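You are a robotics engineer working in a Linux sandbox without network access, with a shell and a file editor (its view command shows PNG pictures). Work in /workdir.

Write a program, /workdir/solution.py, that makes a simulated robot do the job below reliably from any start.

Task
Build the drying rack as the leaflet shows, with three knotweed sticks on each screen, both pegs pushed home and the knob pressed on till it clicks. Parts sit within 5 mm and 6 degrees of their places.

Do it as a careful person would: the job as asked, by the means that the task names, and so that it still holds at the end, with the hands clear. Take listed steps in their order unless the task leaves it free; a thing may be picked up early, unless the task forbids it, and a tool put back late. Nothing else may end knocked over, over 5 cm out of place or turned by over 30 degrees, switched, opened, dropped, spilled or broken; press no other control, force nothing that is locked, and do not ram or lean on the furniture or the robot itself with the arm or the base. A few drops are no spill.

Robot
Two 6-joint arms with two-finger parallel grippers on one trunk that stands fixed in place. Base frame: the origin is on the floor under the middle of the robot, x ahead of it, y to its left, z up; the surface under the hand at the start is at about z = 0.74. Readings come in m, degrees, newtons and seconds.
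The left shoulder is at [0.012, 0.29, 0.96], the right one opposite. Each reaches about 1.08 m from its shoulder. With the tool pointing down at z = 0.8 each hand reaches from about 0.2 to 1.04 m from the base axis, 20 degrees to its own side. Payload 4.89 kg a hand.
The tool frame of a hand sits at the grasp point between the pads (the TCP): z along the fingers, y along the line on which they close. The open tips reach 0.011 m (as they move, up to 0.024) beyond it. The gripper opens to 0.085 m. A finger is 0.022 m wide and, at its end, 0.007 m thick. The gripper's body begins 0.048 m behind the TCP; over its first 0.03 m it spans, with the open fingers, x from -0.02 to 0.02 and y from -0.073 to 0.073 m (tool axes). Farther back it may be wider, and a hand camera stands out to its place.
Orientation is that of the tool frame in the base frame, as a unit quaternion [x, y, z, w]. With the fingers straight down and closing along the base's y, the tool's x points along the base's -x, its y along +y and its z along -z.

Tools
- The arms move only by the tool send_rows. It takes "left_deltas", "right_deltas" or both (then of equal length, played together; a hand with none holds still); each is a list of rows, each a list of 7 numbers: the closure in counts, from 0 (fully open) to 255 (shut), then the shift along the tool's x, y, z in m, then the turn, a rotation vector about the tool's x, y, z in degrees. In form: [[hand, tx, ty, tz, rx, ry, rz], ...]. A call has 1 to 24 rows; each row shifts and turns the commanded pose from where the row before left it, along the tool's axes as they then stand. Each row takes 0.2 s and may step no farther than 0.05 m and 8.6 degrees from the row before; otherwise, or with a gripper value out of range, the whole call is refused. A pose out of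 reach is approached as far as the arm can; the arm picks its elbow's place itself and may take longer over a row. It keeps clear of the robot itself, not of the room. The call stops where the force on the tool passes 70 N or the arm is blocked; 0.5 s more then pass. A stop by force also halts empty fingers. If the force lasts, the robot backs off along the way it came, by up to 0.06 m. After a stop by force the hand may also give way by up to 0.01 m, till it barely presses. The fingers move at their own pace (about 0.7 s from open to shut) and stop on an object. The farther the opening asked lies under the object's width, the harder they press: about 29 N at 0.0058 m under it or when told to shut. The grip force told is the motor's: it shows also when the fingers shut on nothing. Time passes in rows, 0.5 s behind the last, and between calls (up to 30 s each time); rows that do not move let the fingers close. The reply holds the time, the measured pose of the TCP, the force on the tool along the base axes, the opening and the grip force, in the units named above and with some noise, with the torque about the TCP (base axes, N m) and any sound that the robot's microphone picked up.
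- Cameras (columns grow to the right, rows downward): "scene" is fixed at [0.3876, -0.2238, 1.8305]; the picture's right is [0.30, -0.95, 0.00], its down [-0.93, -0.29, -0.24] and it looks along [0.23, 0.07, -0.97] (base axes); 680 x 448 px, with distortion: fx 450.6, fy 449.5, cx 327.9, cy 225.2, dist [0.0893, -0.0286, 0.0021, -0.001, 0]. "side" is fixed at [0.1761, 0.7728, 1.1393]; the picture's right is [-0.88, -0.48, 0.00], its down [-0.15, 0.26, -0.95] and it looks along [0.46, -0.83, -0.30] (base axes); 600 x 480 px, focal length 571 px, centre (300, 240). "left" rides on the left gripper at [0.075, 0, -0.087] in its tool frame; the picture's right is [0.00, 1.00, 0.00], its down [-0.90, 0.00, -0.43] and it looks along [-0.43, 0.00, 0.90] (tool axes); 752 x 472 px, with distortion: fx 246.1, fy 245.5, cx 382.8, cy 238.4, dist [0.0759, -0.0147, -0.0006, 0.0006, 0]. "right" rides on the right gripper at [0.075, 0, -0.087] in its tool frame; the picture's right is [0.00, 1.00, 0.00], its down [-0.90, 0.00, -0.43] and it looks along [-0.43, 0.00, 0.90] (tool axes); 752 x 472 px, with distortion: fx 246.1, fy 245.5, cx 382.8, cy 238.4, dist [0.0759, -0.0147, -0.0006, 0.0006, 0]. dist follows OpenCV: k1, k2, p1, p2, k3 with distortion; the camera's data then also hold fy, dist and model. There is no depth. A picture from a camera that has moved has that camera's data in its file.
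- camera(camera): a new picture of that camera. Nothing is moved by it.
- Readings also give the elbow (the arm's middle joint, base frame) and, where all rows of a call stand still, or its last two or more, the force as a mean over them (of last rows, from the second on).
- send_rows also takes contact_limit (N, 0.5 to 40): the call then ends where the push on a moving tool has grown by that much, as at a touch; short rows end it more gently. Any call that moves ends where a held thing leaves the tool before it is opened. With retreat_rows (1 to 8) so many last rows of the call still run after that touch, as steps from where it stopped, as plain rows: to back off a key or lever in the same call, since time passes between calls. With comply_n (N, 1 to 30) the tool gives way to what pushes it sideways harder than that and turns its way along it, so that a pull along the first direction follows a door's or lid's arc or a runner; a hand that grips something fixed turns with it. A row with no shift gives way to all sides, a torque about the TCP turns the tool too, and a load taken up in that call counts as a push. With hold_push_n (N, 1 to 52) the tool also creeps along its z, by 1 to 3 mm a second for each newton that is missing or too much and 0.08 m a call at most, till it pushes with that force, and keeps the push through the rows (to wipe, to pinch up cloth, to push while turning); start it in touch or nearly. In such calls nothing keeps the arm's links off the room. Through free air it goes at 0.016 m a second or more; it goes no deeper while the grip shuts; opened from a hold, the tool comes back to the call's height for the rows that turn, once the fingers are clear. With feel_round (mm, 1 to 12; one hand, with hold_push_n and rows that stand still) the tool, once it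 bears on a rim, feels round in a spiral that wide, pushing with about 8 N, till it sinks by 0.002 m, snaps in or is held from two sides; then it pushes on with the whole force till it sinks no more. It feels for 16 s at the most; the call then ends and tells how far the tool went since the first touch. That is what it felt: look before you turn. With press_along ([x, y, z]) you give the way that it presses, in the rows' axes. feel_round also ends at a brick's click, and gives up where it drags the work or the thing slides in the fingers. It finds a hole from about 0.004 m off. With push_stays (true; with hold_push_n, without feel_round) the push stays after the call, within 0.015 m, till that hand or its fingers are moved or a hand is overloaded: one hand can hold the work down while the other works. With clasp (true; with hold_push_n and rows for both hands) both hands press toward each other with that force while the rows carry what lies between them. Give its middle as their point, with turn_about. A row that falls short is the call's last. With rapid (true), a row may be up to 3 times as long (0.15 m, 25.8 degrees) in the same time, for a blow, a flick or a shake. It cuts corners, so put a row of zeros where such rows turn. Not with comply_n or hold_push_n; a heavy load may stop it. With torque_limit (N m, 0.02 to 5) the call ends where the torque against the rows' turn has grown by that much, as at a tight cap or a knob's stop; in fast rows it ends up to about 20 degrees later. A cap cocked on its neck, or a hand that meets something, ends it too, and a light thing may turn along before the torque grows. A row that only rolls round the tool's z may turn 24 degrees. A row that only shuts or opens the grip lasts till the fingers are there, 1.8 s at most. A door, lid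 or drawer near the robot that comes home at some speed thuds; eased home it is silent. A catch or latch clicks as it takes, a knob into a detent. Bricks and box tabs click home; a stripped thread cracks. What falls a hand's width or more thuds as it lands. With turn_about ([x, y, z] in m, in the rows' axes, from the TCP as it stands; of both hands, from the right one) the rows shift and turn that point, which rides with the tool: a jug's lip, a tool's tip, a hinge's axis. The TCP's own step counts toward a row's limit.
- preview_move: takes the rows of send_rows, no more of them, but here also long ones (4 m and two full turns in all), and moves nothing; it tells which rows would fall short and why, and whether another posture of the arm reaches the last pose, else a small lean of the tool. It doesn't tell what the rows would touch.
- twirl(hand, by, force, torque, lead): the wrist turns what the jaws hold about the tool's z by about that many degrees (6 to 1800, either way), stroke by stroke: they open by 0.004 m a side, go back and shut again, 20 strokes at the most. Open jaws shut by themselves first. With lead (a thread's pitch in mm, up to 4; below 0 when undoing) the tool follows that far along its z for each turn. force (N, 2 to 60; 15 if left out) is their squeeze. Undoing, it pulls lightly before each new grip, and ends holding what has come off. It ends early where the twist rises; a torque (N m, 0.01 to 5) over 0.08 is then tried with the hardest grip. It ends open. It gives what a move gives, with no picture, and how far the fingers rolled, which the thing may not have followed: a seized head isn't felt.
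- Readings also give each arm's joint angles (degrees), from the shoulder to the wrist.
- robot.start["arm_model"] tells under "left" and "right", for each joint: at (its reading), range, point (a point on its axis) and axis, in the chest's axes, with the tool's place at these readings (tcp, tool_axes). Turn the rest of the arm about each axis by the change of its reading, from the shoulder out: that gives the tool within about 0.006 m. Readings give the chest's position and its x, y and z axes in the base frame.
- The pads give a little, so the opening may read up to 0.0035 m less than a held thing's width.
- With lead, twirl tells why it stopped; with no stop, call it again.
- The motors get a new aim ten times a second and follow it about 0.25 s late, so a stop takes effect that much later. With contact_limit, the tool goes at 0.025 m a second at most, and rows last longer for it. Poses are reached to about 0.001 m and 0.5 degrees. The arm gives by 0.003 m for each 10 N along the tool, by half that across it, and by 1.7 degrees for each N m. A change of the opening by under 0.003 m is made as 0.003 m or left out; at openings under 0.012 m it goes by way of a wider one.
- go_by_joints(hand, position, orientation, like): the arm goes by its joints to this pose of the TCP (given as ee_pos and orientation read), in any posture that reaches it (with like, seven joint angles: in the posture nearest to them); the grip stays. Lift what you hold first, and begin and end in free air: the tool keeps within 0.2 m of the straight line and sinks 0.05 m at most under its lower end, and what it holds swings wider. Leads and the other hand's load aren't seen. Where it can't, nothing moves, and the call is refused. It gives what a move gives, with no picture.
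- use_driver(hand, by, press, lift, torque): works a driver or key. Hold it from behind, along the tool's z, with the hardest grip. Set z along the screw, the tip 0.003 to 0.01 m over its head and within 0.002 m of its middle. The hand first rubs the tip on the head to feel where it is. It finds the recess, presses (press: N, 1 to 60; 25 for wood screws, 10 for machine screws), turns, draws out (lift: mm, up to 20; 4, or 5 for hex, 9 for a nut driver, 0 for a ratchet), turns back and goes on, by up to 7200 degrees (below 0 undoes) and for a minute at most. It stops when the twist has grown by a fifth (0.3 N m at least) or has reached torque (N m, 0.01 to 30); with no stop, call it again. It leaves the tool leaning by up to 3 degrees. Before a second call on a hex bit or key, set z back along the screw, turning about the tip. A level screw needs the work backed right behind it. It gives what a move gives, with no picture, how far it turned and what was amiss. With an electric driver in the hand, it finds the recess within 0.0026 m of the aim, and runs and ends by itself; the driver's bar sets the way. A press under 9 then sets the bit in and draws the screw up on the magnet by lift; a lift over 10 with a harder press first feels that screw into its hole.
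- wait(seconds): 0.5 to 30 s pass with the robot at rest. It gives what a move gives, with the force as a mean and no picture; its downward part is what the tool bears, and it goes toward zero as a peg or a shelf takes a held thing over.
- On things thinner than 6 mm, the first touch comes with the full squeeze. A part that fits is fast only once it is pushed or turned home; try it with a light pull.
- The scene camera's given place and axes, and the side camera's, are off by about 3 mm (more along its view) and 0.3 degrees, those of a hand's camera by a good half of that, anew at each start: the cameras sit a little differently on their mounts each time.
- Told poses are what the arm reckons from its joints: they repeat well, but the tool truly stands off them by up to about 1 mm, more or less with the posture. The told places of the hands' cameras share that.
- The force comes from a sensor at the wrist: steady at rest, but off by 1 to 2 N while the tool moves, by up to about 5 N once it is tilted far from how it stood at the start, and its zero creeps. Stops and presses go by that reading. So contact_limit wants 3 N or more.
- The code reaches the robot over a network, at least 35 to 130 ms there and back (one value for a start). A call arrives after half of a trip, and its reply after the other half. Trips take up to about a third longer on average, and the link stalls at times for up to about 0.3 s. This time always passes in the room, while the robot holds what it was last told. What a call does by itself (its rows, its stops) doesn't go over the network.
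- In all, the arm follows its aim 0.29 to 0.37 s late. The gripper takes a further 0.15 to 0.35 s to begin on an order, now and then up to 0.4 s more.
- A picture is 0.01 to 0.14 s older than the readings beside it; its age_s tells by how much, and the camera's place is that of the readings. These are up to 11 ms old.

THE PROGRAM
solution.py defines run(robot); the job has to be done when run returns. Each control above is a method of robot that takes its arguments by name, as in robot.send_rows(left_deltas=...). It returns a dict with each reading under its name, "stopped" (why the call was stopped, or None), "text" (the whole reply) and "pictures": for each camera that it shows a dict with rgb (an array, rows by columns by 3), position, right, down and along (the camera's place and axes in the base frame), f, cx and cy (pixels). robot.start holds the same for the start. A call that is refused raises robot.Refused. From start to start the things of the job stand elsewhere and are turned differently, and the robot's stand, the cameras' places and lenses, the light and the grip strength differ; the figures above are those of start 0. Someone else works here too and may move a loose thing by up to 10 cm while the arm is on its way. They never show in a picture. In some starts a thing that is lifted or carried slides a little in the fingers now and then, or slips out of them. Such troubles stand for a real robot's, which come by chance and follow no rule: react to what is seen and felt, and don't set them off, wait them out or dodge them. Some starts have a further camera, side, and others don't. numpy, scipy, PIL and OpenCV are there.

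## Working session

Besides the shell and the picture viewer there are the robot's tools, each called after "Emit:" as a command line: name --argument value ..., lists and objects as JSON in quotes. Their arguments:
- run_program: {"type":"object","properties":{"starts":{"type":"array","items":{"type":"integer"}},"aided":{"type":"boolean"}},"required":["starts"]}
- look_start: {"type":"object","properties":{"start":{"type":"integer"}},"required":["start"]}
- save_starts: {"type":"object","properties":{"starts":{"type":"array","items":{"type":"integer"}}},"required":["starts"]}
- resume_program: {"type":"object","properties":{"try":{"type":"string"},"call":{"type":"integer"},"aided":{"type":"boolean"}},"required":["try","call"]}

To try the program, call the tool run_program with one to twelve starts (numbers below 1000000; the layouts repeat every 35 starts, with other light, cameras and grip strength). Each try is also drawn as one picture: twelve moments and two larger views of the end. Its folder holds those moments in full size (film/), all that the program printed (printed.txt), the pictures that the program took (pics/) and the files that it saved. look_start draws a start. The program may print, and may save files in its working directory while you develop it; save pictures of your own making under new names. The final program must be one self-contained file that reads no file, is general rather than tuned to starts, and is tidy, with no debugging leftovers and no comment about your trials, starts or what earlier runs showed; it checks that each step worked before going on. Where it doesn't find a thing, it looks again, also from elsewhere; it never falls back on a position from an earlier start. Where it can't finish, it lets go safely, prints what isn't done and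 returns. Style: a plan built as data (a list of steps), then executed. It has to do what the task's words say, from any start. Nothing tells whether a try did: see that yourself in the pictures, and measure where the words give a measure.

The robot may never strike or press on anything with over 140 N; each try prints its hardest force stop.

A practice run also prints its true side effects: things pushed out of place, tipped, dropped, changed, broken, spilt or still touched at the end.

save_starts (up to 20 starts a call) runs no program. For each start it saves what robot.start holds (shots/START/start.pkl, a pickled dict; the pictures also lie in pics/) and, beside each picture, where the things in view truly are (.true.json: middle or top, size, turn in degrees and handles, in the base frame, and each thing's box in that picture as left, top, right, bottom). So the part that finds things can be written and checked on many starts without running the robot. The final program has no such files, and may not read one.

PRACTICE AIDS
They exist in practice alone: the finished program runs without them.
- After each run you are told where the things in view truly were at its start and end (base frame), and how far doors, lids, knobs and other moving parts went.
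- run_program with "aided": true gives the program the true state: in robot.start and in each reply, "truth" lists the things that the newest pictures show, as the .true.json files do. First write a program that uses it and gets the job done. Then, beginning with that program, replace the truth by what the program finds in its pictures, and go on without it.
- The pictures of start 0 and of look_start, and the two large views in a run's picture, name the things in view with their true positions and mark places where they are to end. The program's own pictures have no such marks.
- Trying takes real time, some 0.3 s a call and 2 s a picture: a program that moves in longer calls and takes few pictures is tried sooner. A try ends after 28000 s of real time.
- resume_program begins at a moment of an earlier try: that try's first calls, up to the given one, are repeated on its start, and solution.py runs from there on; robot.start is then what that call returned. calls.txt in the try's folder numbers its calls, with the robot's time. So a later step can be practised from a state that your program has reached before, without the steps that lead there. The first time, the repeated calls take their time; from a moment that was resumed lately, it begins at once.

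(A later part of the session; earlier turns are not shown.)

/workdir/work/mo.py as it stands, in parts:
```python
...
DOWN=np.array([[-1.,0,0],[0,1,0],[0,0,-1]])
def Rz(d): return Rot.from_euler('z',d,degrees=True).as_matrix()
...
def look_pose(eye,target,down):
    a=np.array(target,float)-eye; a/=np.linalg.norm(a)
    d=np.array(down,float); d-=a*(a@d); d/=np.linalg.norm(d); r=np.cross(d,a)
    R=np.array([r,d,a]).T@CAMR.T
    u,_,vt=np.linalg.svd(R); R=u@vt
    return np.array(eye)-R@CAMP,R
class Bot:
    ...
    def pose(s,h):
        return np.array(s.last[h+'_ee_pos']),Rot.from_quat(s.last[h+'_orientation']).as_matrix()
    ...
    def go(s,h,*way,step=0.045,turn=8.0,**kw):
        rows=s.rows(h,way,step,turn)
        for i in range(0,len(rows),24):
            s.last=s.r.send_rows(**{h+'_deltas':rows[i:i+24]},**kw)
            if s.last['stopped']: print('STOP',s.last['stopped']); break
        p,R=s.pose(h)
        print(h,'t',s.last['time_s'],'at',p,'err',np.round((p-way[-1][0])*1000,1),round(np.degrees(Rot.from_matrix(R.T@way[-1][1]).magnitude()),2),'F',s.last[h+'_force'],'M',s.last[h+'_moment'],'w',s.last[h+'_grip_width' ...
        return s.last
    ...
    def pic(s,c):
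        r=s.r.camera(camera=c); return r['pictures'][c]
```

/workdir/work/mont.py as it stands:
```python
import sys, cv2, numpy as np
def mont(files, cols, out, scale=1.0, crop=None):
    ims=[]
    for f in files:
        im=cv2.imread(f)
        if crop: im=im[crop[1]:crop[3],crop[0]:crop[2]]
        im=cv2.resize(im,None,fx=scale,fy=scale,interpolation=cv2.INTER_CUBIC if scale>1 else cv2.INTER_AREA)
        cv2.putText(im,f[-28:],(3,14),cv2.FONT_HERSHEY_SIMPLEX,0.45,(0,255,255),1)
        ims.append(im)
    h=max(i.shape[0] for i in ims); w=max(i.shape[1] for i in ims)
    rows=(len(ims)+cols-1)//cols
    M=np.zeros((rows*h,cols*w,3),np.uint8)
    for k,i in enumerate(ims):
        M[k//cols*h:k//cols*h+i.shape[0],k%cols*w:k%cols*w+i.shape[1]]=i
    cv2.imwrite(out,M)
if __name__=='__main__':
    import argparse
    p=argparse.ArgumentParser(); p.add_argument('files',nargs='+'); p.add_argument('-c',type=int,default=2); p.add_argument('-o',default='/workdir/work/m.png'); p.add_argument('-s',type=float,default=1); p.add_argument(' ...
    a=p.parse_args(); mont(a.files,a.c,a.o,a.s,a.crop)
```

Emit:
run_program --starts '[0]' --aided true

```text
start 0: the program ran to its end; ended at 11 s after 15 calls; force stops 0; side effects: none; picture: runs/003_start0/film.png
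truly, at the start (base frame, m): drying rack base middle [0.741, -0.054, 0.756], turned -96.0 degrees; rack side middle [0.585, -0.444, 0.848], turned -90.0 degrees; rack side middle [0.735, -0.436, 0.848], turned 90.0 degrees; top rail middle [0.619, -0.366, 0.755], turned 179.0 degrees; peeled knotweed stick middle [0.535, -0.255, 0.757], turned -90.0 degrees; peeled knotweed stick middle [0.566, -0.255, 0.757], turned -90.0 degrees; peeled knotweed stick middle [0.597, -0.255, 0.757], turned -90.0 degrees; peeled knotweed stick middle [0.628, -0.255, 0.757], turned -90.0 degrees; peeled knotweed stick middle [0.905, -0.336, 0.748], turned -36.0 degrees; peeled knotweed stick middle [0.69, -0.255, 0.757], turned -90.0 degrees; peeled knotweed stick middle [0.592, -0.142, 0.748], turned 43.0 degrees; peeled knotweed stick middle [0.752, -0.255, 0.757], turned -90.0 degrees; peeled knotweed stick middle [0.783, -0.255, 0.757], turned -90.0 degrees; slatted screen middle [0.556, 0.111, 0.76], turned 28.0 degrees; slatted screen middle [0.73, 0.15, 0.76], turned -90.0 degrees; slatted screen middle [0.73, 0.303, 0.76], turned -90.0 degrees
truly, at the end (base frame, m): drying rack base middle [0.741, -0.054, 0.756], turned -96.0 degrees; rack side middle [0.585, -0.444, 0.848], turned -90.0 degrees; rack side middle [0.735, -0.436, 0.848], turned 90.0 degrees; top rail middle [0.619, -0.366, 0.755], turned 179.0 degrees; peeled knotweed stick middle [0.535, -0.255, 0.757], turned -90.0 degrees; peeled knotweed stick middle [0.566, -0.255, 0.757], turned -90.0 degrees; peeled knotweed stick middle [0.597, -0.255, 0.757], turned -90.0 degrees; peeled knotweed stick middle [0.628, -0.255, 0.757], turned -90.0 degrees; peeled knotweed stick middle [0.905, -0.336, 0.748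], turned -36.0 degrees; peeled knotweed stick middle [0.69, -0.255, 0.757], turned -90.0 degrees; peeled knotweed stick middle [0.592, -0.142, 0.748], turned 43.0 degrees; peeled knotweed stick middle [0.752, -0.255, 0.757], turned -90.0 degrees; peeled knotweed stick middle [0.783, -0.255, 0.757], turned -90.0 degrees; slatted screen middle [0.556, 0.111, 0.76], turned 28.0 degrees; slatted screen middle [0.73, 0.15, 0.76], turned -90.0 degrees; slatted screen middle [0.73, 0.303, 0.76], turned -90.0 degrees
': [0.597, -0.255, 0.757], 'size': [0.098, 0.016, 0.016], 'yaw': -90.0, 'tilt': 6, 'foot_top_z': [0.748, 0.766]}, {'name': 'peeled knotweed stick', 'centre': [0.628, -0.255, 0.757], 'size': [0.098, 0.016, 0.016], 'yaw': -90.0, 'tilt': 6, 'foot_top_z': [0.748, 0.766]}, {'name': 'peeled knotweed stick', 'centre': [0.905, -0.336, 0.748], 'size': [0.098, 0.016, 0.016], 'yaw': -36.0, 'tilt': 0, 'foot_top_z': [0.74, 0.756]}, {'name': 'peeled knotweed stick', 'centre': [0.69, -0.255, 0.757], 'size': [0.098, 0.016, 0.016], 'yaw': -90.0, 'tilt': 6, 'foot_top_z': [0.748, 0.766]}, {'name': 'peeled knotweed stick', 'centre': [0.592, -0.142, 0.748], 'size': [0.098, 0.016, 0.016], 'yaw': 43.0, 'tilt': 0, 'foot_top_z': [0.74, 0.756]}, {'name': 'peeled knotweed stick', 'centre': [0.752, -0.255, 0.757], 'size': [0.098, 0.016, 0.016], 'yaw': -90.0, 'tilt': 6, 'foot_top_z': [0.748, 0.766]}, {'name': 'peeled knotweed stick', 'centre': [0.783, -0.255, 0.757], 'size': [0.098, 0.016, 0.016], 'yaw': -90.0, 'tilt': 6, 'foot_top_z': [0.748, 0.766]}, {'name': 'slatted screen', 'centre': [0.556, 0.111, 0.76], 'size': [0.138, 0.134, 0.022], 'yaw': 28.0, 'tilt': 0, 'foot_top_z': [0.749, 0.771]}, {'name': 'slatted screen', 'centre': [0.73, 0.15, 0.76], 'size': [0.138, 0.134, 0.022], 'yaw': -90.0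, 'tilt': 0, 'foot_top_z': [0.749, 0.771]}, {'name': 'slatted screen', 'centre': [0.73, 0.303, 0.76], 'size': [0.138, 0.134, 0.022], 'yaw': -90.0, 'tilt': 0, 'foot_top_z': [0.749, 0.771]}], 'pictures': {}}
left t 4.3 at [0.9602 0.0675 1.0088] err [-0.4  0.5  0.3] 0.3 F [-0.5, -0.5, -0.2] M [0.05, -0.01, 0.09] w 0.0852 [15.7, 57.1, 0.0, 38.4, 128.8, 99.0, 13.1] pics []
left t 5.8 at [ 0.9583 -0.0414  1.0075] err [-2.3 21.6 -1. ] 0.6 F [-1.1, 0.4, -0.8] M [-0.07, -0.12, 0.0] w 0.0852 [22.5, 74.4, 0.0, 4.3, 111.7, 102.4, 18.5] pics []
left t 6.9 at [ 0.9575 -0.0439  1.0082] err [ -3.1 149.1  -0.3] 0.76 F [-0.9, 0.3, -0.3] M [-0.05, -0.05, 0.04] w 0.0852 [22.7, 75.4, 0.0, 2.2, 110.7, 102.4, 18.6] pics []
left t 8.1 at [ 0.9452 -0.0725  0.9888] err [ 39.6 120.5  75.6] 0.76 F [-0.8, -0.2, -0.5] M [0.0, -0.04, 0.03] w 0.0852 [24.7, 77.3, 0.0, 1.2, 111.2, 103.5, 20.4] pics []
left t 9.5 at [ 0.9051 -0.0632  0.913 ] err [-0.5 -0.2 -0.2] 0.43 F [-0.6, -0.2, -0.7] M [0.02, -0.02, 0.06] w 0.0852 [25.3, 63.3, 0.0, 40.2, 135.7, 103.8, 21.5] pics []
left t 11.0 at [0.9063 0.0668 0.9132] err [ 0.7 -0.2  0. ] 0.12 F [-0.5, -0.3, 0.1] M [0.02, 0.0, 0.05] w 0.0852 [16.8, 52.9, 0.0, 61.1, 147.4, 99.5, 13.9] pics []
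```

```bash
cd /workdir; ls runs/003_start0 runs/003_start0/*/; cut -c1-600 runs/003_start0/printed.txt | head -60; cat runs/003_start0/calls.txt; python3 work/mont.py runs/003_start0/pics/*left.png -c 2
```

```text
runs/003_start0:
calls.txt
film
film.png
pics
printed.txt
solution.py

runs/003_start0/film/:
00_0s.png
01_0s.png
02_6s.png
03_6s.png
04_6s.png
05_6s.png
06_11s.png
07_11s.png
08_11s.png
09_11s.png
10_11s.png
11_11s.png

runs/003_start0/pics/:
000_left.json
000_left.png
000_right.json
000_right.png
000_scene.json
000_scene.png
000_side.json
000_side.png
002_right.json
002_right.png
005_left.json
005_left.png
008_left.json
008_left.png
010_left.json
010_left.png
012_left.json
012_left.png
014_left.json
014_left.png
017_left.json
017_left.png
/workdir/runs/003_start0 solution.py 3.13.15 (main, Aug  5 2026, 12:25:43) [GCC 15.3.0]
['Refused', 'start']
right t 1.4 at [ 0.5994 -0.5002  1.1   ] err [-0.6 -0.2  0. ] 0.26 F [-0.1, -0.2, 0.3] M [0.02, -0.02, 0.0] w 0.0852 [-22.8, 5.2, 0.0, 90.9, 96.1, 89.8, -22.7] pics []
time_s: 1.4
left_ee_pos: [0.5518, 0.0968, 1.0348]
left_orientation: [0.0, 1.0, 0.0, 0.0]
left_force: [-0.2, 0.1, -0.1]
left_moment: [-0.03, -0.03, 0.02]
left_grip_width: 0.0852
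left_finger_force: 0.0
left_joint angles: [20.1, 12.7, 0.0, 91.7, 104.4, 90.0, 20.1]
left_elbow: [0.145, 0.3811, 1.375]
right_ee_pos: [0.5994, -0.5002, 1.1]
right_orientation: [0.0, 1.0, 0.002, 0.001]
right_force: [-0.1, -0.2, 0.3]
right_moment: [0.02, -0.02, 0.0]
right_grip_width: 0.0852
right_finger_force: 0.0
right_joint angles: [-22.8, 5.2, 0.0, 90.9, 96.1, 89.8, -22.7]
right_elbow: [0.0981, -0.428, 1.3828]
right joints allow a turn about the tool's z of: [190.0, -150.0]
chest position: [-0.0, -0.0001, 0.9599]
chest axes: [[1.0, -0.0001, 0.0], [0.0001, 1.0, 0.0001], [0.0, -0.0001, 1.0]]
dict_keys(['stopped', 'text', 'time_s', 'left_ee_pos', 'left_orientation', 'left_force', 'left_moment', 'left_grip_width', 'left_finger_force', 'left_joint angles', 'left_elbow', 'right_ee_pos', 'right_orientation', 'right_force', 'right_moment', 'right_grip_width', 'right_finger_force', 'right_joint angles', 'right_elbow', "right joints allow a turn about the tool's z of", 'chest position', 'chest axes', 'truth', 'pictures'])
taken
dict_keys(['stopped', 'text', 'taken', 'truth', 'pictures'])
{'stopped': None, 'text': 'right hand would fall short: row 1 (row 1: joint 3 at its end (1 is at the shoulder); short by 0.51 m and 0.0 degrees; no clear posture reaches the last pose from here)', 'right hand would fall short': 'row 1 (row 1: joint 3 at its end (1 is at the shoulder); short by 0.51 m and 0.0 degrees; no clear posture reaches the last pose from here)', 'truth': [{'name': 'drying rack base', 'centre': [0.741, -0.054, 0.756], 'size': [0.19, 0.124, 0.032], 'yaw': -96.0, 'tilt': 0, 'foot_top_z': [0.74, 0.772]}, {'name': 'rack side', 'centre': [0.585, -0.444, 0.848], 'size': [0.018
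left t 4.3 at [0.9602 0.0675 1.0088] err [-0.4  0.5  0.3] 0.3 F [-0.5, -0.5, -0.2] M [0.05, -0.01, 0.09] w 0.0852 [15.7, 57.1, 0.0, 38.4, 128.8, 99.0, 13.1] pics []
left t 5.8 at [ 0.9583 -0.0414  1.0075] err [-2.3 21.6 -1. ] 0.6 F [-1.1, 0.4, -0.8] M [-0.07, -0.12, 0.0] w 0.0852 [22.5, 74.4, 0.0, 4.3, 111.7, 102.4, 18.5] pics []
left t 6.9 at [ 0.9575 -0.0439  1.0082] err [ -3.1 149.1  -0.3] 0.76 F [-0.9, 0.3, -0.3] M [-0.05, -0.05, 0.04] w 0.0852 [22.7, 75.4, 0.0, 2.2, 110.7, 102.4, 18.6] pics []
left t 8.1 at [ 0.9452 -0.0725  0.9888] err [ 39.6 120.5  75.6] 0.76 F [-0.8, -0.2, -0.5] M [0.0, -0.04, 0.03] w 0.0852 [24.7, 77.3, 0.0, 1.2, 111.2, 103.5, 20.4] pics []
left t 9.5 at [ 0.9051 -0.0632  0.913 ] err [-0.5 -0.2 -0.2] 0.43 F [-0.6, -0.2, -0.7] M [0.02, -0.02, 0.06] w 0.0852 [25.3, 63.3, 0.0, 40.2, 135.7, 103.8, 21.5] pics []
left t 11.0 at [0.9063 0.0668 0.9132] err [ 0.7 -0.2  0. ] 0.12 F [-0.5, -0.3, 0.1] M [0.02, 0.0, 0.05] w 0.0852 [16.8, 52.9, 0.0, 61.1, 147.4, 99.5, 13.9] pics []
1 1.4 s send_rows
2 1.4 s camera
3 1.6 s preview_move
4 4.3 s send_rows
5 4.4 s camera
6 5.8 s send_rows
7 5.9 s camera
8 6.9 s send_rows
9 7.0 s camera
10 8.1 s send_rows
11 8.2 s camera
12 9.5 s send_rows
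13 9.7 s camera
14 11.0 s send_rows
15 11.1 s camera
```

View /workdir/work/m.png

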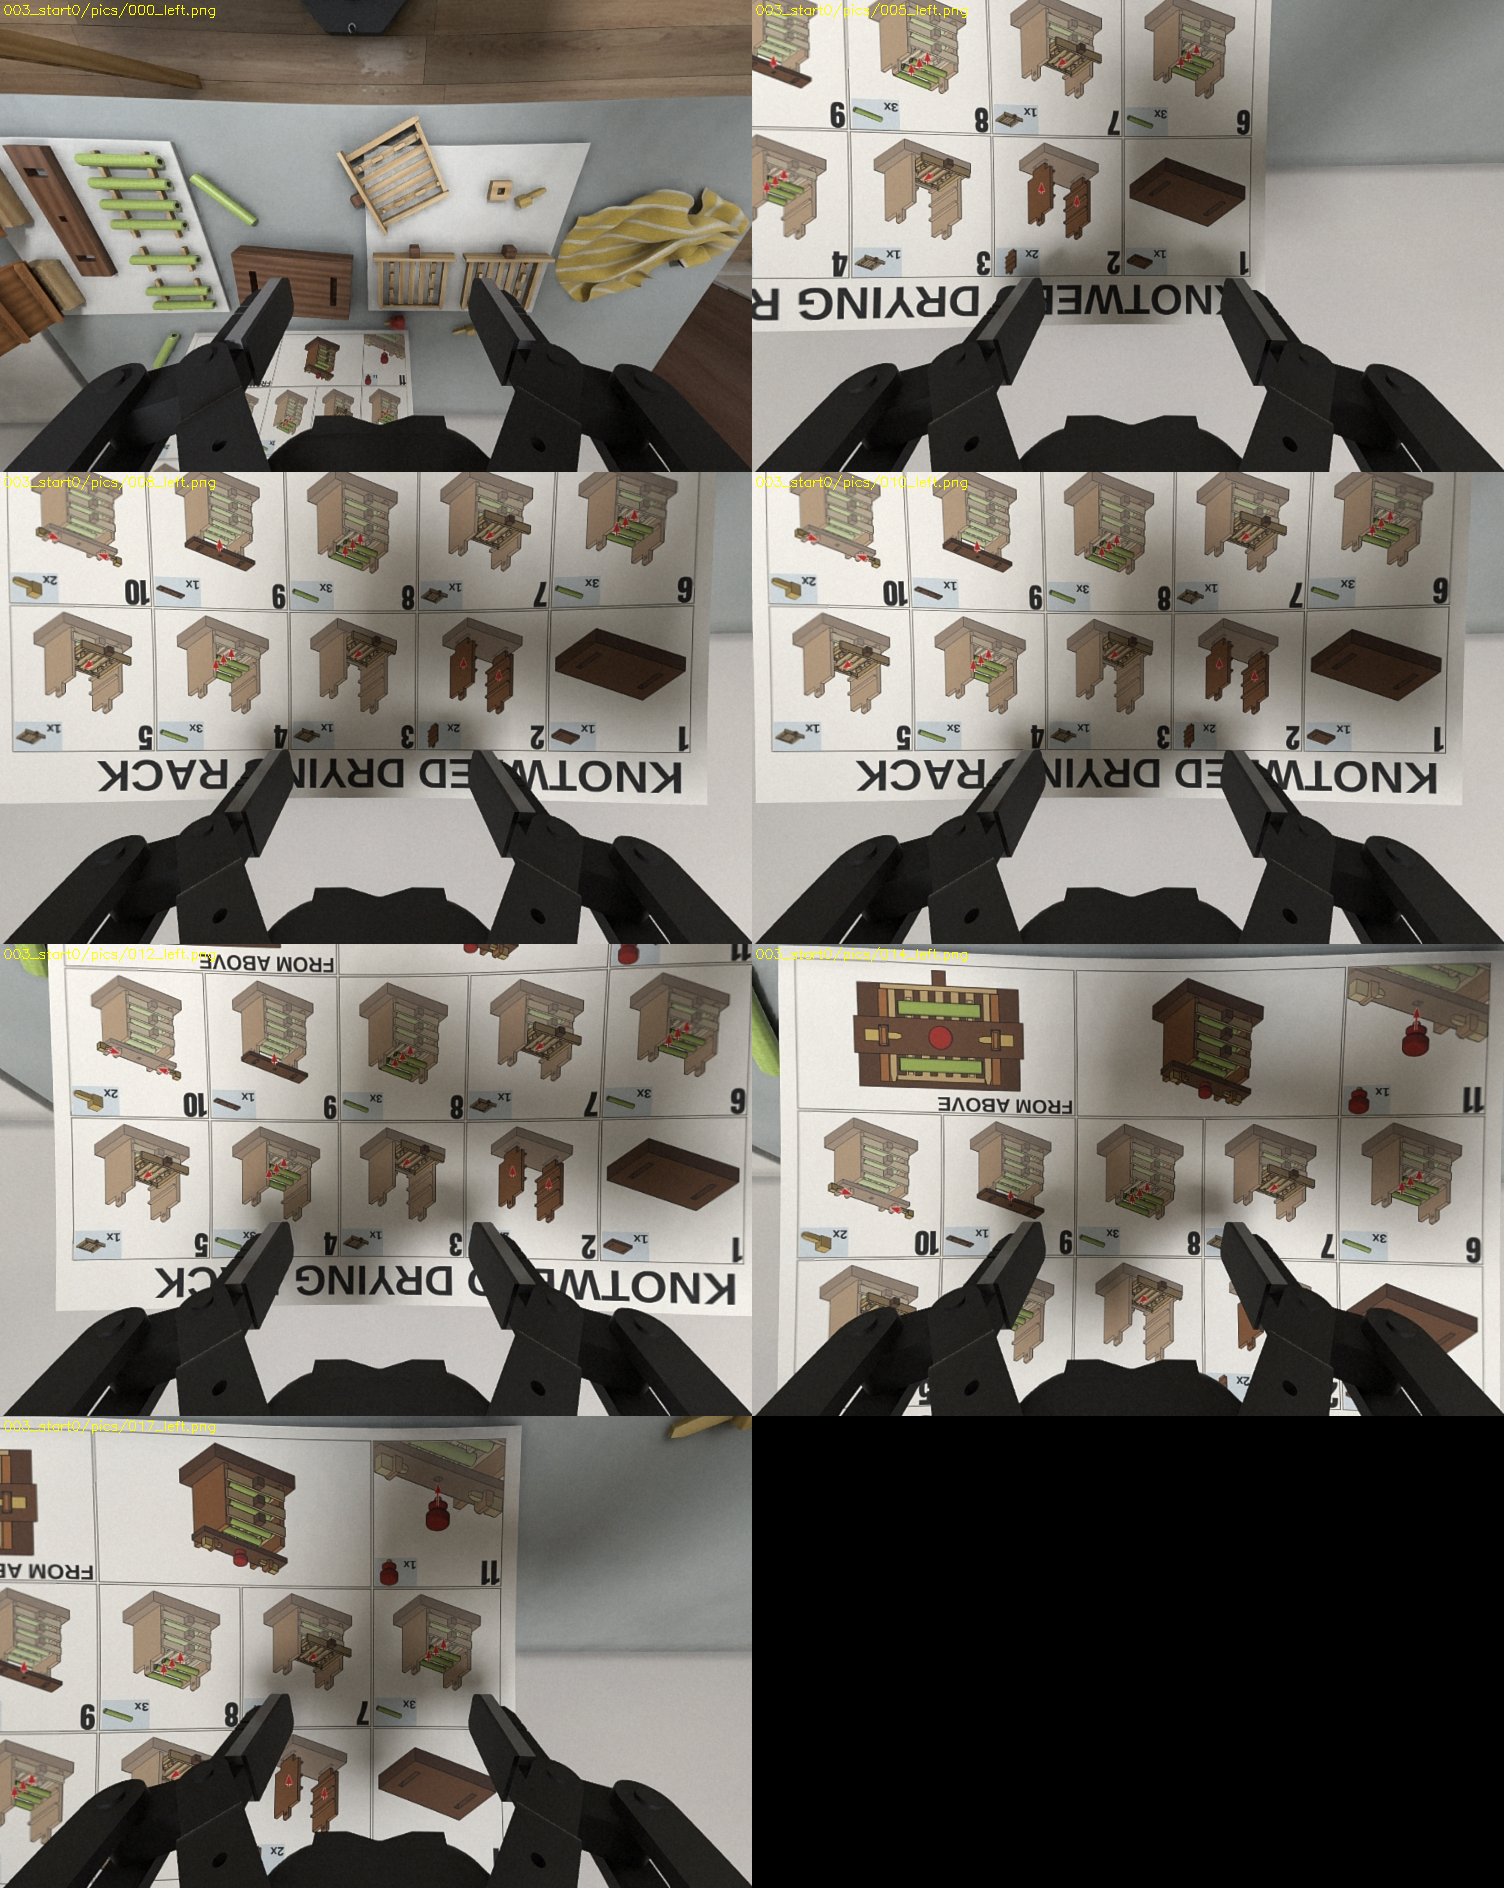

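```bash
cd /workdir; python3 -c "
import cv2,numpy as np
a=cv2.imread('runs/003_start0/pics/014_left.png')[::-1,::-1][155:460,10:720]
b=cv2.imread('runs/003_start0/pics/008_left.png')[::-1,::-1][185:472,50:760]
b=cv2.resize(b,(710,b.shape[0]))
m=np.vstack([b,a]); m=cv2.resize(m,None,fx=2.6,fy=2.6,interpolation=cv2.INTER_CUBIC); m=(255*(m/255.)**0.7).astype(np.uint8); cv2.imwrite('work/m.png',m)"
```

```text
(no output)
```

View /workdir/work/m.png

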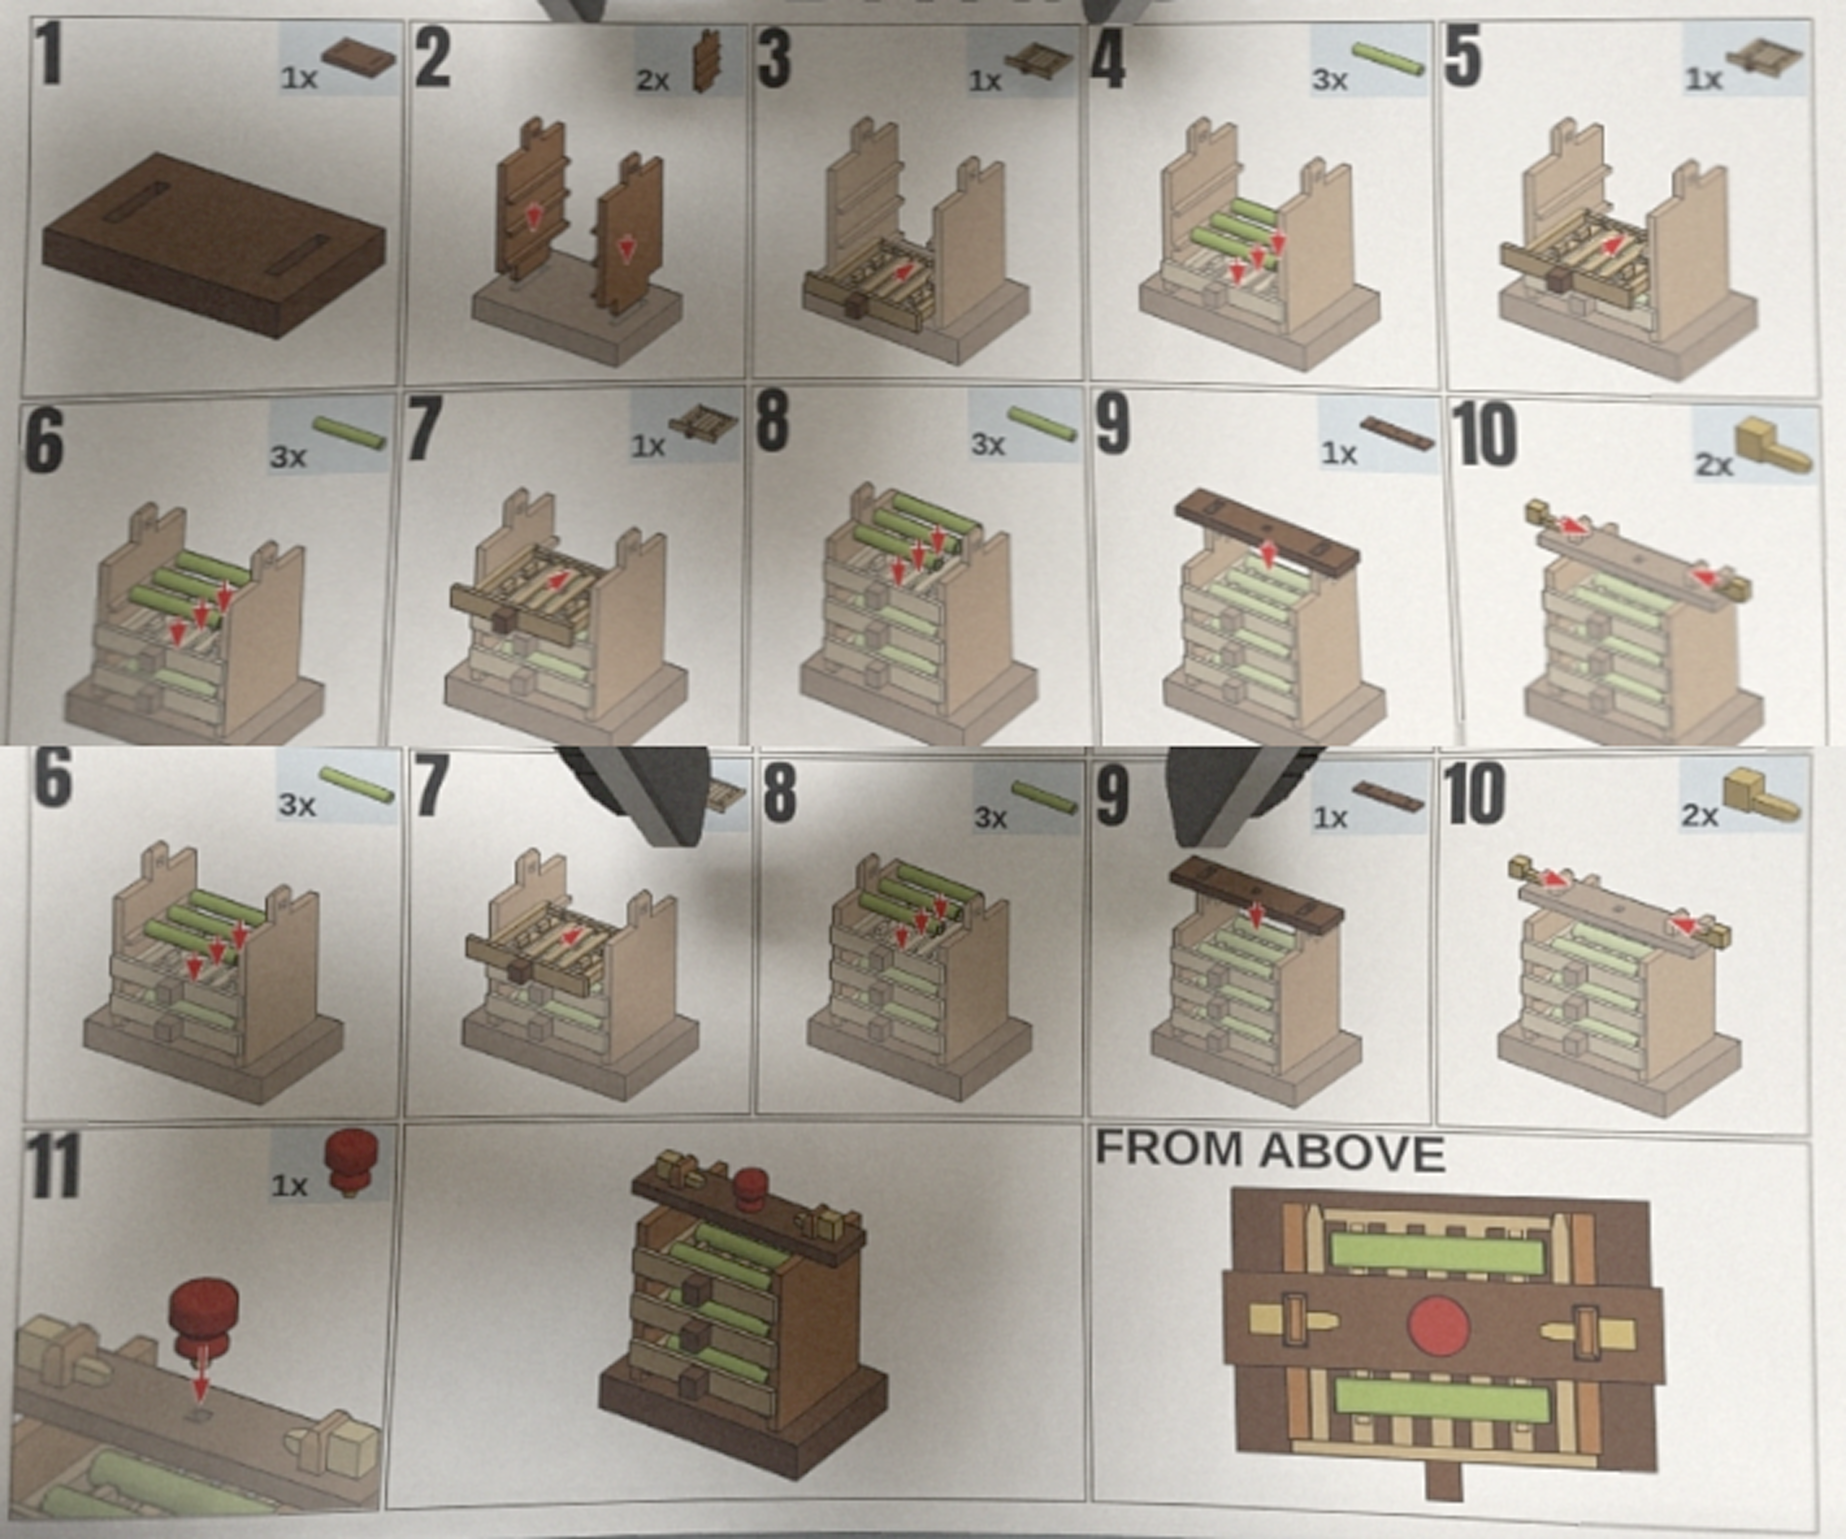

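```bash
cd /workdir; cat > solution.py <<'E'
import sys,os
sys.path.insert(0,'/workdir/work')
from mo import *
def view(b,h,t,yaw,tilt,dist,lift=0.0):
    # camera looks at t, from heading yaw, tilt from vertical
    a=Rz(yaw)@np.array([np.sin(np.radians(tilt)),0,-np.cos(np.radians(tilt))])
    d=Rz(yaw)@np.array([np.cos(np.radians(tilt)),0,np.sin(np.radians(tilt))])
    eye=np.array(t)-a*dist
    # aim 15 deg up in picture
    a2=a*np.cos(0.2)+d*np.sin(0.2)
    p,R=look_pose(eye,eye+a2,d)
    p0,R0=b.pose(h)
    way=[]
    if lift: way=[([p0[0],p0[1],lift],R0),([p[0],p[1],lift],R)]
    b.go(h,*way,(p,R)); b.pic(h)
def run(robot):
    b=Bot(robot)
    b.go('right',([0.6,-0.55,1.1],DOWN))
    S=[0.73,0.15,0.76]
    view(b,'left',S,0,0,0.16); view(b,'left',S,0,45,0.16); view(b,'left',S,-90,45,0.16); view(b,'left',S,90,45,0.16)
    K=[0.835,0.125,0.75]
    view(b,'left',K,0,0,0.14,0.9); view(b,'left',K,-45,20,0.14)
    P=[0.585,0.29,0.755]
    view(b,'left',P,0,0,0.135,0.9); view(b,'left',P,0,45,0.12); view(b,'left',P,-90,45,0.12)
    B=[0.741,-0.054,0.772]
    view(b,'left',B,0,0,0.16,0.9); view(b,'left',B,-90,35,0.16)
    b.go('left',([0.7,0.0,1.0],b.pose('left')[1]),([0.55,0.3,1.0],DOWN))
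    view(b,'right',[0.619,-0.366,0.76],-90,0,0.32)
    view(b,'right',[0.735,-0.436,0.89],-90,65,0.19,1.05)
    view(b,'right',[0.735,-0.436,0.82],-90,65,0.21)
    view(b,'right',[0.585,-0.444,0.89],-90,65,0.19)
    view(b,'right',[0.585,-0.444,0.89],0,65,0.20,1.1)
    view(b,'right',[0.585,-0.444,0.82],0,65,0.25)
    view(b,'right',[0.585,-0.444,0.94],0,0,0.15,1.1)
    view(b,'right',[0.585,-0.444,0.89],90,65,0.19,1.1)
    view(b,'right',[0.585,-0.444,0.82],90,65,0.21)
    view(b,'right',[0.619,-0.366,0.76],0,0,0.17,1.1)
    view(b,'right',[0.64,-0.255,0.76],0,20,0.14)
E
```

```text
(no output)
```

Emit:
run_program --starts '[0]'

```text
start 0: the program ran to its end; ended at 76 s after 47 calls; force stops 1, the hardest at 70 N; side effects: none; picture: runs/004_start0/film.png
truly, at the start (base frame, m): drying rack base middle [0.741, -0.054, 0.756], turned -96.0 degrees; rack side middle [0.585, -0.444, 0.848], turned -90.0 degrees; rack side middle [0.735, -0.436, 0.848], turned 90.0 degrees; top rail middle [0.619, -0.366, 0.755], turned 179.0 degrees; peeled knotweed stick middle [0.535, -0.255, 0.757], turned -90.0 degrees; peeled knotweed stick middle [0.566, -0.255, 0.757], turned -90.0 degrees; peeled knotweed stick middle [0.597, -0.255, 0.757], turned -90.0 degrees; peeled knotweed stick middle [0.628, -0.255, 0.757], turned -90.0 degrees; peeled knotweed stick middle [0.905, -0.336, 0.748], turned -36.0 degrees; peeled knotweed stick middle [0.69, -0.255, 0.757], turned -90.0 degrees; peeled knotweed stick middle [0.592, -0.142, 0.748], turned 43.0 degrees; peeled knotweed stick middle [0.752, -0.255, 0.757], turned -90.0 degrees; peeled knotweed stick middle [0.783, -0.255, 0.757], turned -90.0 degrees; slatted screen middle [0.556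, 0.111, 0.76], turned 28.0 degrees; slatted screen middle [0.73, 0.15, 0.76], turned -90.0 degrees; slatted screen middle [0.73, 0.303, 0.76], turned -90.0 degrees
truly, at the end (base frame, m): drying rack base middle [0.741, -0.054, 0.756], turned -96.0 degrees; rack side middle [0.585, -0.444, 0.848], turned -90.0 degrees; rack side middle [0.736, -0.436, 0.848], turned 90.0 degrees; top rail middle [0.619, -0.366, 0.755], turned 179.0 degrees; peeled knotweed stick middle [0.535, -0.255, 0.757], turned -90.0 degrees; peeled knotweed stick middle [0.566, -0.255, 0.757], turned -90.0 degrees; peeled knotweed stick middle [0.597, -0.255, 0.757], turned -90.0 degrees; peeled knotweed stick middle [0.628, -0.255, 0.757], turned -90.0 degrees; peeled knotweed stick middle [0.905, -0.336, 0.748], turned -36.0 degrees; peeled knotweed stick middle [0.69, -0.255, 0.757], turned -90.0 degrees; peeled knotweed stick middle [0.592, -0.142, 0.748], turned 43.0 degrees; peeled knotweed stick middle [0.752, -0.255, 0.757], turned -90.0 degrees; peeled knotweed stick middle [0.783, -0.255, 0.757], turned -90.0 degrees; slatted screen middle [0.556, 0.111, 0.76], turned 28.0 degrees; slatted screen middle [0.73, 0.15, 0.76], turned -90.0 degrees; slatted screen middle [0.73, 0.303, 0.76], turned -90.0 degrees
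r [-10.1  12.9  68.7] 4.08 F [0.1, 0.6, -0.6] M [-0.09, 0.01, 0.02] w 0.0852 [22.1, 73.1, 0.0, 6.6, 68.3, 84.8, 17.8] pics []
left t 37.4 at [ 0.741  -0.0634  0.8491] err [0.  0.1 0.3] 0.3 F [-0.5, 0.6, 0.7] M [-0.07, -0.06, 0.04] w 0.0852 [20.4, 50.0, 0.0, 65.9, 123.4, 70.2, -68.5] pics []
left t 41.5 at [0.5494 0.3001 1.0003] err [-0.6  0.1  0.3] 0.34 F [-0.2, 0.2, 0.4] M [-0.02, 0.0, 0.0] w 0.0852 [-1.7, 2.6, 0.0, 108.7, 111.6, 89.9, -1.5] pics []
right t 44.7 at [ 0.6186 -0.418   0.977 ] err [-0.4 -0.2 -0.5] 0.36 F [0.5, -0.2, 0.7] M [0.0, 0.05, 0.05] w 0.0852 [-19.5, 11.7, 0.0, 101.7, 108.6, 77.0, 70.2] pics []
right t 48.1 at [ 0.7351 -0.3777  0.9746] err [0.1 0.9 0.7] 0.17 F [-0.2, 0.1, -0.8] M [-0.13, -0.07, 0.05] w 0.0852 [8.0, 35.2, 0.0, 79.5, 105.3, 140.4, 102.4] pics []
right t 49.4 at [ 0.7347 -0.3601  0.9121] err [-0.3  0.4 -0.3] 0.42 F [-0.9, -0.6, -0.8] M [-0.07, -0.13, 0.11] w 0.0852 [9.5, 39.8, 0.0, 81.5, 110.2, 140.3, 104.4] pics []
right t 51.1 at [ 0.5848 -0.3867  0.9743] err [-0.2 -0.1  0.4] 0.17 F [-0.6, 0.0, -1.4] M [-0.19, -0.09, 0.06] w 0.0852 [9.3, 17.8, 0.0, 106.2, 112.9, 140.2, 104.6] pics []
right t 55.5 at [ 0.5185 -0.4431  0.9786] err [-0.   0.9  0.4] 0.49 F [-0.3, 0.7, 0.5] M [-0.11, -0.03, -0.05] w 0.0852 [-34.4, -7.9, 0.0, 153.0, 190.6, 64.1, -22.8] pics []
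right t 56.8 at [ 0.492  -0.4446  0.9498] err [18.8 -0.6 20.5] 0.17 F [-1.3, 1.1, 0.8] M [-0.13, -0.06, -0.09] w 0.0852 [-38.9, -5.8, 0.0, 159.1, 197.2, 60.8, -26.9] pics []
right t 60.9 at [ 0.6366 -0.4437  0.9877] err [-0.2  0.3  0.2] 0.18 F [0.5, -0.4, 0.2] M [0.06, 0.07, 0.0] w 0.0852 [-14.3, 20.5, 0.0, 86.1, 92.9, 93.5, -13.8] pics []
right t 66.0 at [ 0.5854 -0.5013  0.9735] err [ 0.4  0.1 -0.4] 0.13 F [0.3, -0.2, 1.0] M [-0.07, 0.04, 0.06] w 0.0852 [-40.3, 19.9, 0.0, 96.1, 77.3, 53.6, -143.4] pics []
right t 67.3 at [ 0.5851 -0.5199  0.9116] err [ 0.1 -0.4 -0.8] 0.25 F [0.8, 0.1, 1.5] M [-0.17, 0.1, 0.11] w 0.0852 [-41.7, 25.2, 0.0, 98.5, 84.0, 54.4, -144.9] pics []
STOP stopped in row 2 (right hand): the force on the tool passed its limit at 70 N (the readings are from after the stop); the commanded pose is now the measured one
right t 74.1 at [ 0.6708 -0.3669  0.8847] err [-0.  -0.9 57.2] 0.73 F [-0.8, 0.1, 5.1] M [-0.33, -0.1, -0.03] w 0.0852 [-6.8, 30.3, 0.0, 87.7, 104.2, 92.2, -6.3] pics []
right t 75.5 at [ 0.6755 -0.2546  0.8129] err [-0.4  0.4 -0. ] 0.47 F [-0.6, 0.3, 0.0] M [-0.05, -0.11, 0.02] w 0.0852 [2.9, 31.7, 0.0, 103.5, 140.8, 90.0, 3.0] pics []
```

```bash
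cd /workdir; ls runs/004_start0/pics/*.png | tr '\n' ' '; head -12 runs/004_start0/printed.txt; L=(runs/004_start0/pics/*left.png); python3 work/mont.py ${L[@]:1:4} -c 2 -s 2 --crop 130 0 630 340 -o work/a.png;  python3 work/mont.py ${L[@]:5:6} -c 3 -s 2 --crop 220 70 560 340 -o work/b.png
```

```text
runs/004_start0/pics/000_left.png runs/004_start0/pics/000_right.png runs/004_start0/pics/000_scene.png runs/004_start0/pics/000_side.png runs/004_start0/pics/003_left.png runs/004_start0/pics/006_left.png runs/004_start0/pics/008_left.png runs/004_start0/pics/011_left.png runs/004_start0/pics/013_left.png runs/004_start0/pics/016_left.png runs/004_start0/pics/018_left.png runs/004_start0/pics/021_left.png runs/004_start0/pics/023_left.png runs/004_start0/pics/026_left.png runs/004_start0/pics/028_left.png runs/004_start0/pics/032_right.png runs/004_start0/pics/035_right.png runs/004_start0/pics/037_right.png runs/004_start0/pics/039_right.png runs/004_start0/pics/042_right.png runs/004_start0/pics/044_right.png runs/004_start0/pics/047_right.png runs/004_start0/pics/050_right.png runs/004_start0/pics/052_right.png runs/004_start0/pics/056_right.png runs/004_start0/pics/058_right.png right t 1.7 at [ 0.5997 -0.5507  1.1004] err [-0.3 -0.7  0.4] 0.11 F [-0.1, 0.0, 0.7] M [-0.01, 0.0, 0.0] w 0.0852 [-27.6, 6.6, 0.0, 89.2, 95.8, 89.9, -27.6] pics []
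left t 4.0 at [0.7819 0.1493 0.8174] err [ 0.1 -0.7 -0.1] 0.17 F [-0.4, 0.1, -0.8] M [-0.03, -0.07, 0.0] w 0.0852 [9.8, 54.9, 0.0, 54.2, 95.3, 87.8, 9.5] pics []
left t 6.1 at [0.7253 0.1503 0.8374] err [-0.7  0.3  0.1] 0.4 F [-0.6, 0.0, -0.5] M [-0.01, -0.04, 0.04] w 0.0852 [13.6, 37.1, 0.0, 104.1, 171.8, 96.7, 11.7] pics []
left t 9.4 at [0.7303 0.1541 0.8377] err [0.3 0.1 0.4] 0.35 F [-1.0, 0.0, 0.6] M [0.04, -0.13, 0.07] w 0.0852 [0.7, 38.8, 0.0, 90.1, 129.5, 59.2, -89.0] pics []
left t 15.0 at [0.7296 0.1458 0.8368] err [-0.4 -0.2 -0.5] 0.1 F [0.9, 0.4, -3.1] M [0.18, 0.15, 0.06] w 0.0852 [20.9, 48.7, 0.0, 67.9, 104.6, 118.9, 114.0] pics []
left t 18.7 at [0.8687 0.1276 0.8991] err [-18.1   2.6 111.6] 11.34 F [0.0, 0.2, -0.4] M [-0.02, -0.01, 0.0] w 0.0852 [10.9, 75.4, 0.0, 1.6, 66.9, 89.9, 21.0] pics []
left t 21.1 at [0.8599 0.0997 0.8051] err [-0.5  0.1  2.2] 0.16 F [-1.9, 0.0, 2.0] M [0.06, -0.19, 0.05] w 0.0852 [12.0, 58.8, 0.0, 52.7, 116.5, 86.8, -32.9] pics []
left t 24.6 at [0.637  0.2902 0.7856] err [ 0.2  0.2 -1.9] 0.22 F [0.1, 0.2, -0.2] M [-0.02, -0.01, 0.0] w 0.0852 [-0.4, 35.4, 0.0, 96.5, 117.8, 90.0, -0.3] pics []
left t 26.7 at [0.609  0.2899 0.8046] err [-0.3 -0.1  0.6] 0.36 F [-0.8, 0.3, -0.5] M [-0.06, -0.07, 0.02] w 0.0852 [-0.7, 29.5, 0.0, 131.6, 192.4, 89.4, -0.4] pics []
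left t 30.0 at [0.5855 0.2657 0.8031] err [ 0.5 -0.  -0.9] 0.37 F [-1.1, 0.1, 1.0] M [0.04, -0.14, 0.11] w 0.0852 [-11.7, 25.7, 0.0, 119.3, 138.1, 59.3, -103.4] pics []
left t 34.1 at [ 0.7827 -0.0411  0.8982] err [-10.1  12.9  68.7] 4.08 F [0.1, 0.6, -0.6] M [-0.09, 0.01, 0.02] w 0.0852 [22.1, 73.1, 0.0, 6.6, 68.3, 84.8, 17.8] pics []
left t 37.4 at [ 0.741  -0.0634  0.8491] err [0.  0.1 0.3] 0.3 F [-0.5, 0.6, 0.7] M [-0.07, -0.06, 0.04] w 0.0852 [20.4, 50.0, 0.0, 65.9, 123.4, 70.2, -68.5] pics []
```

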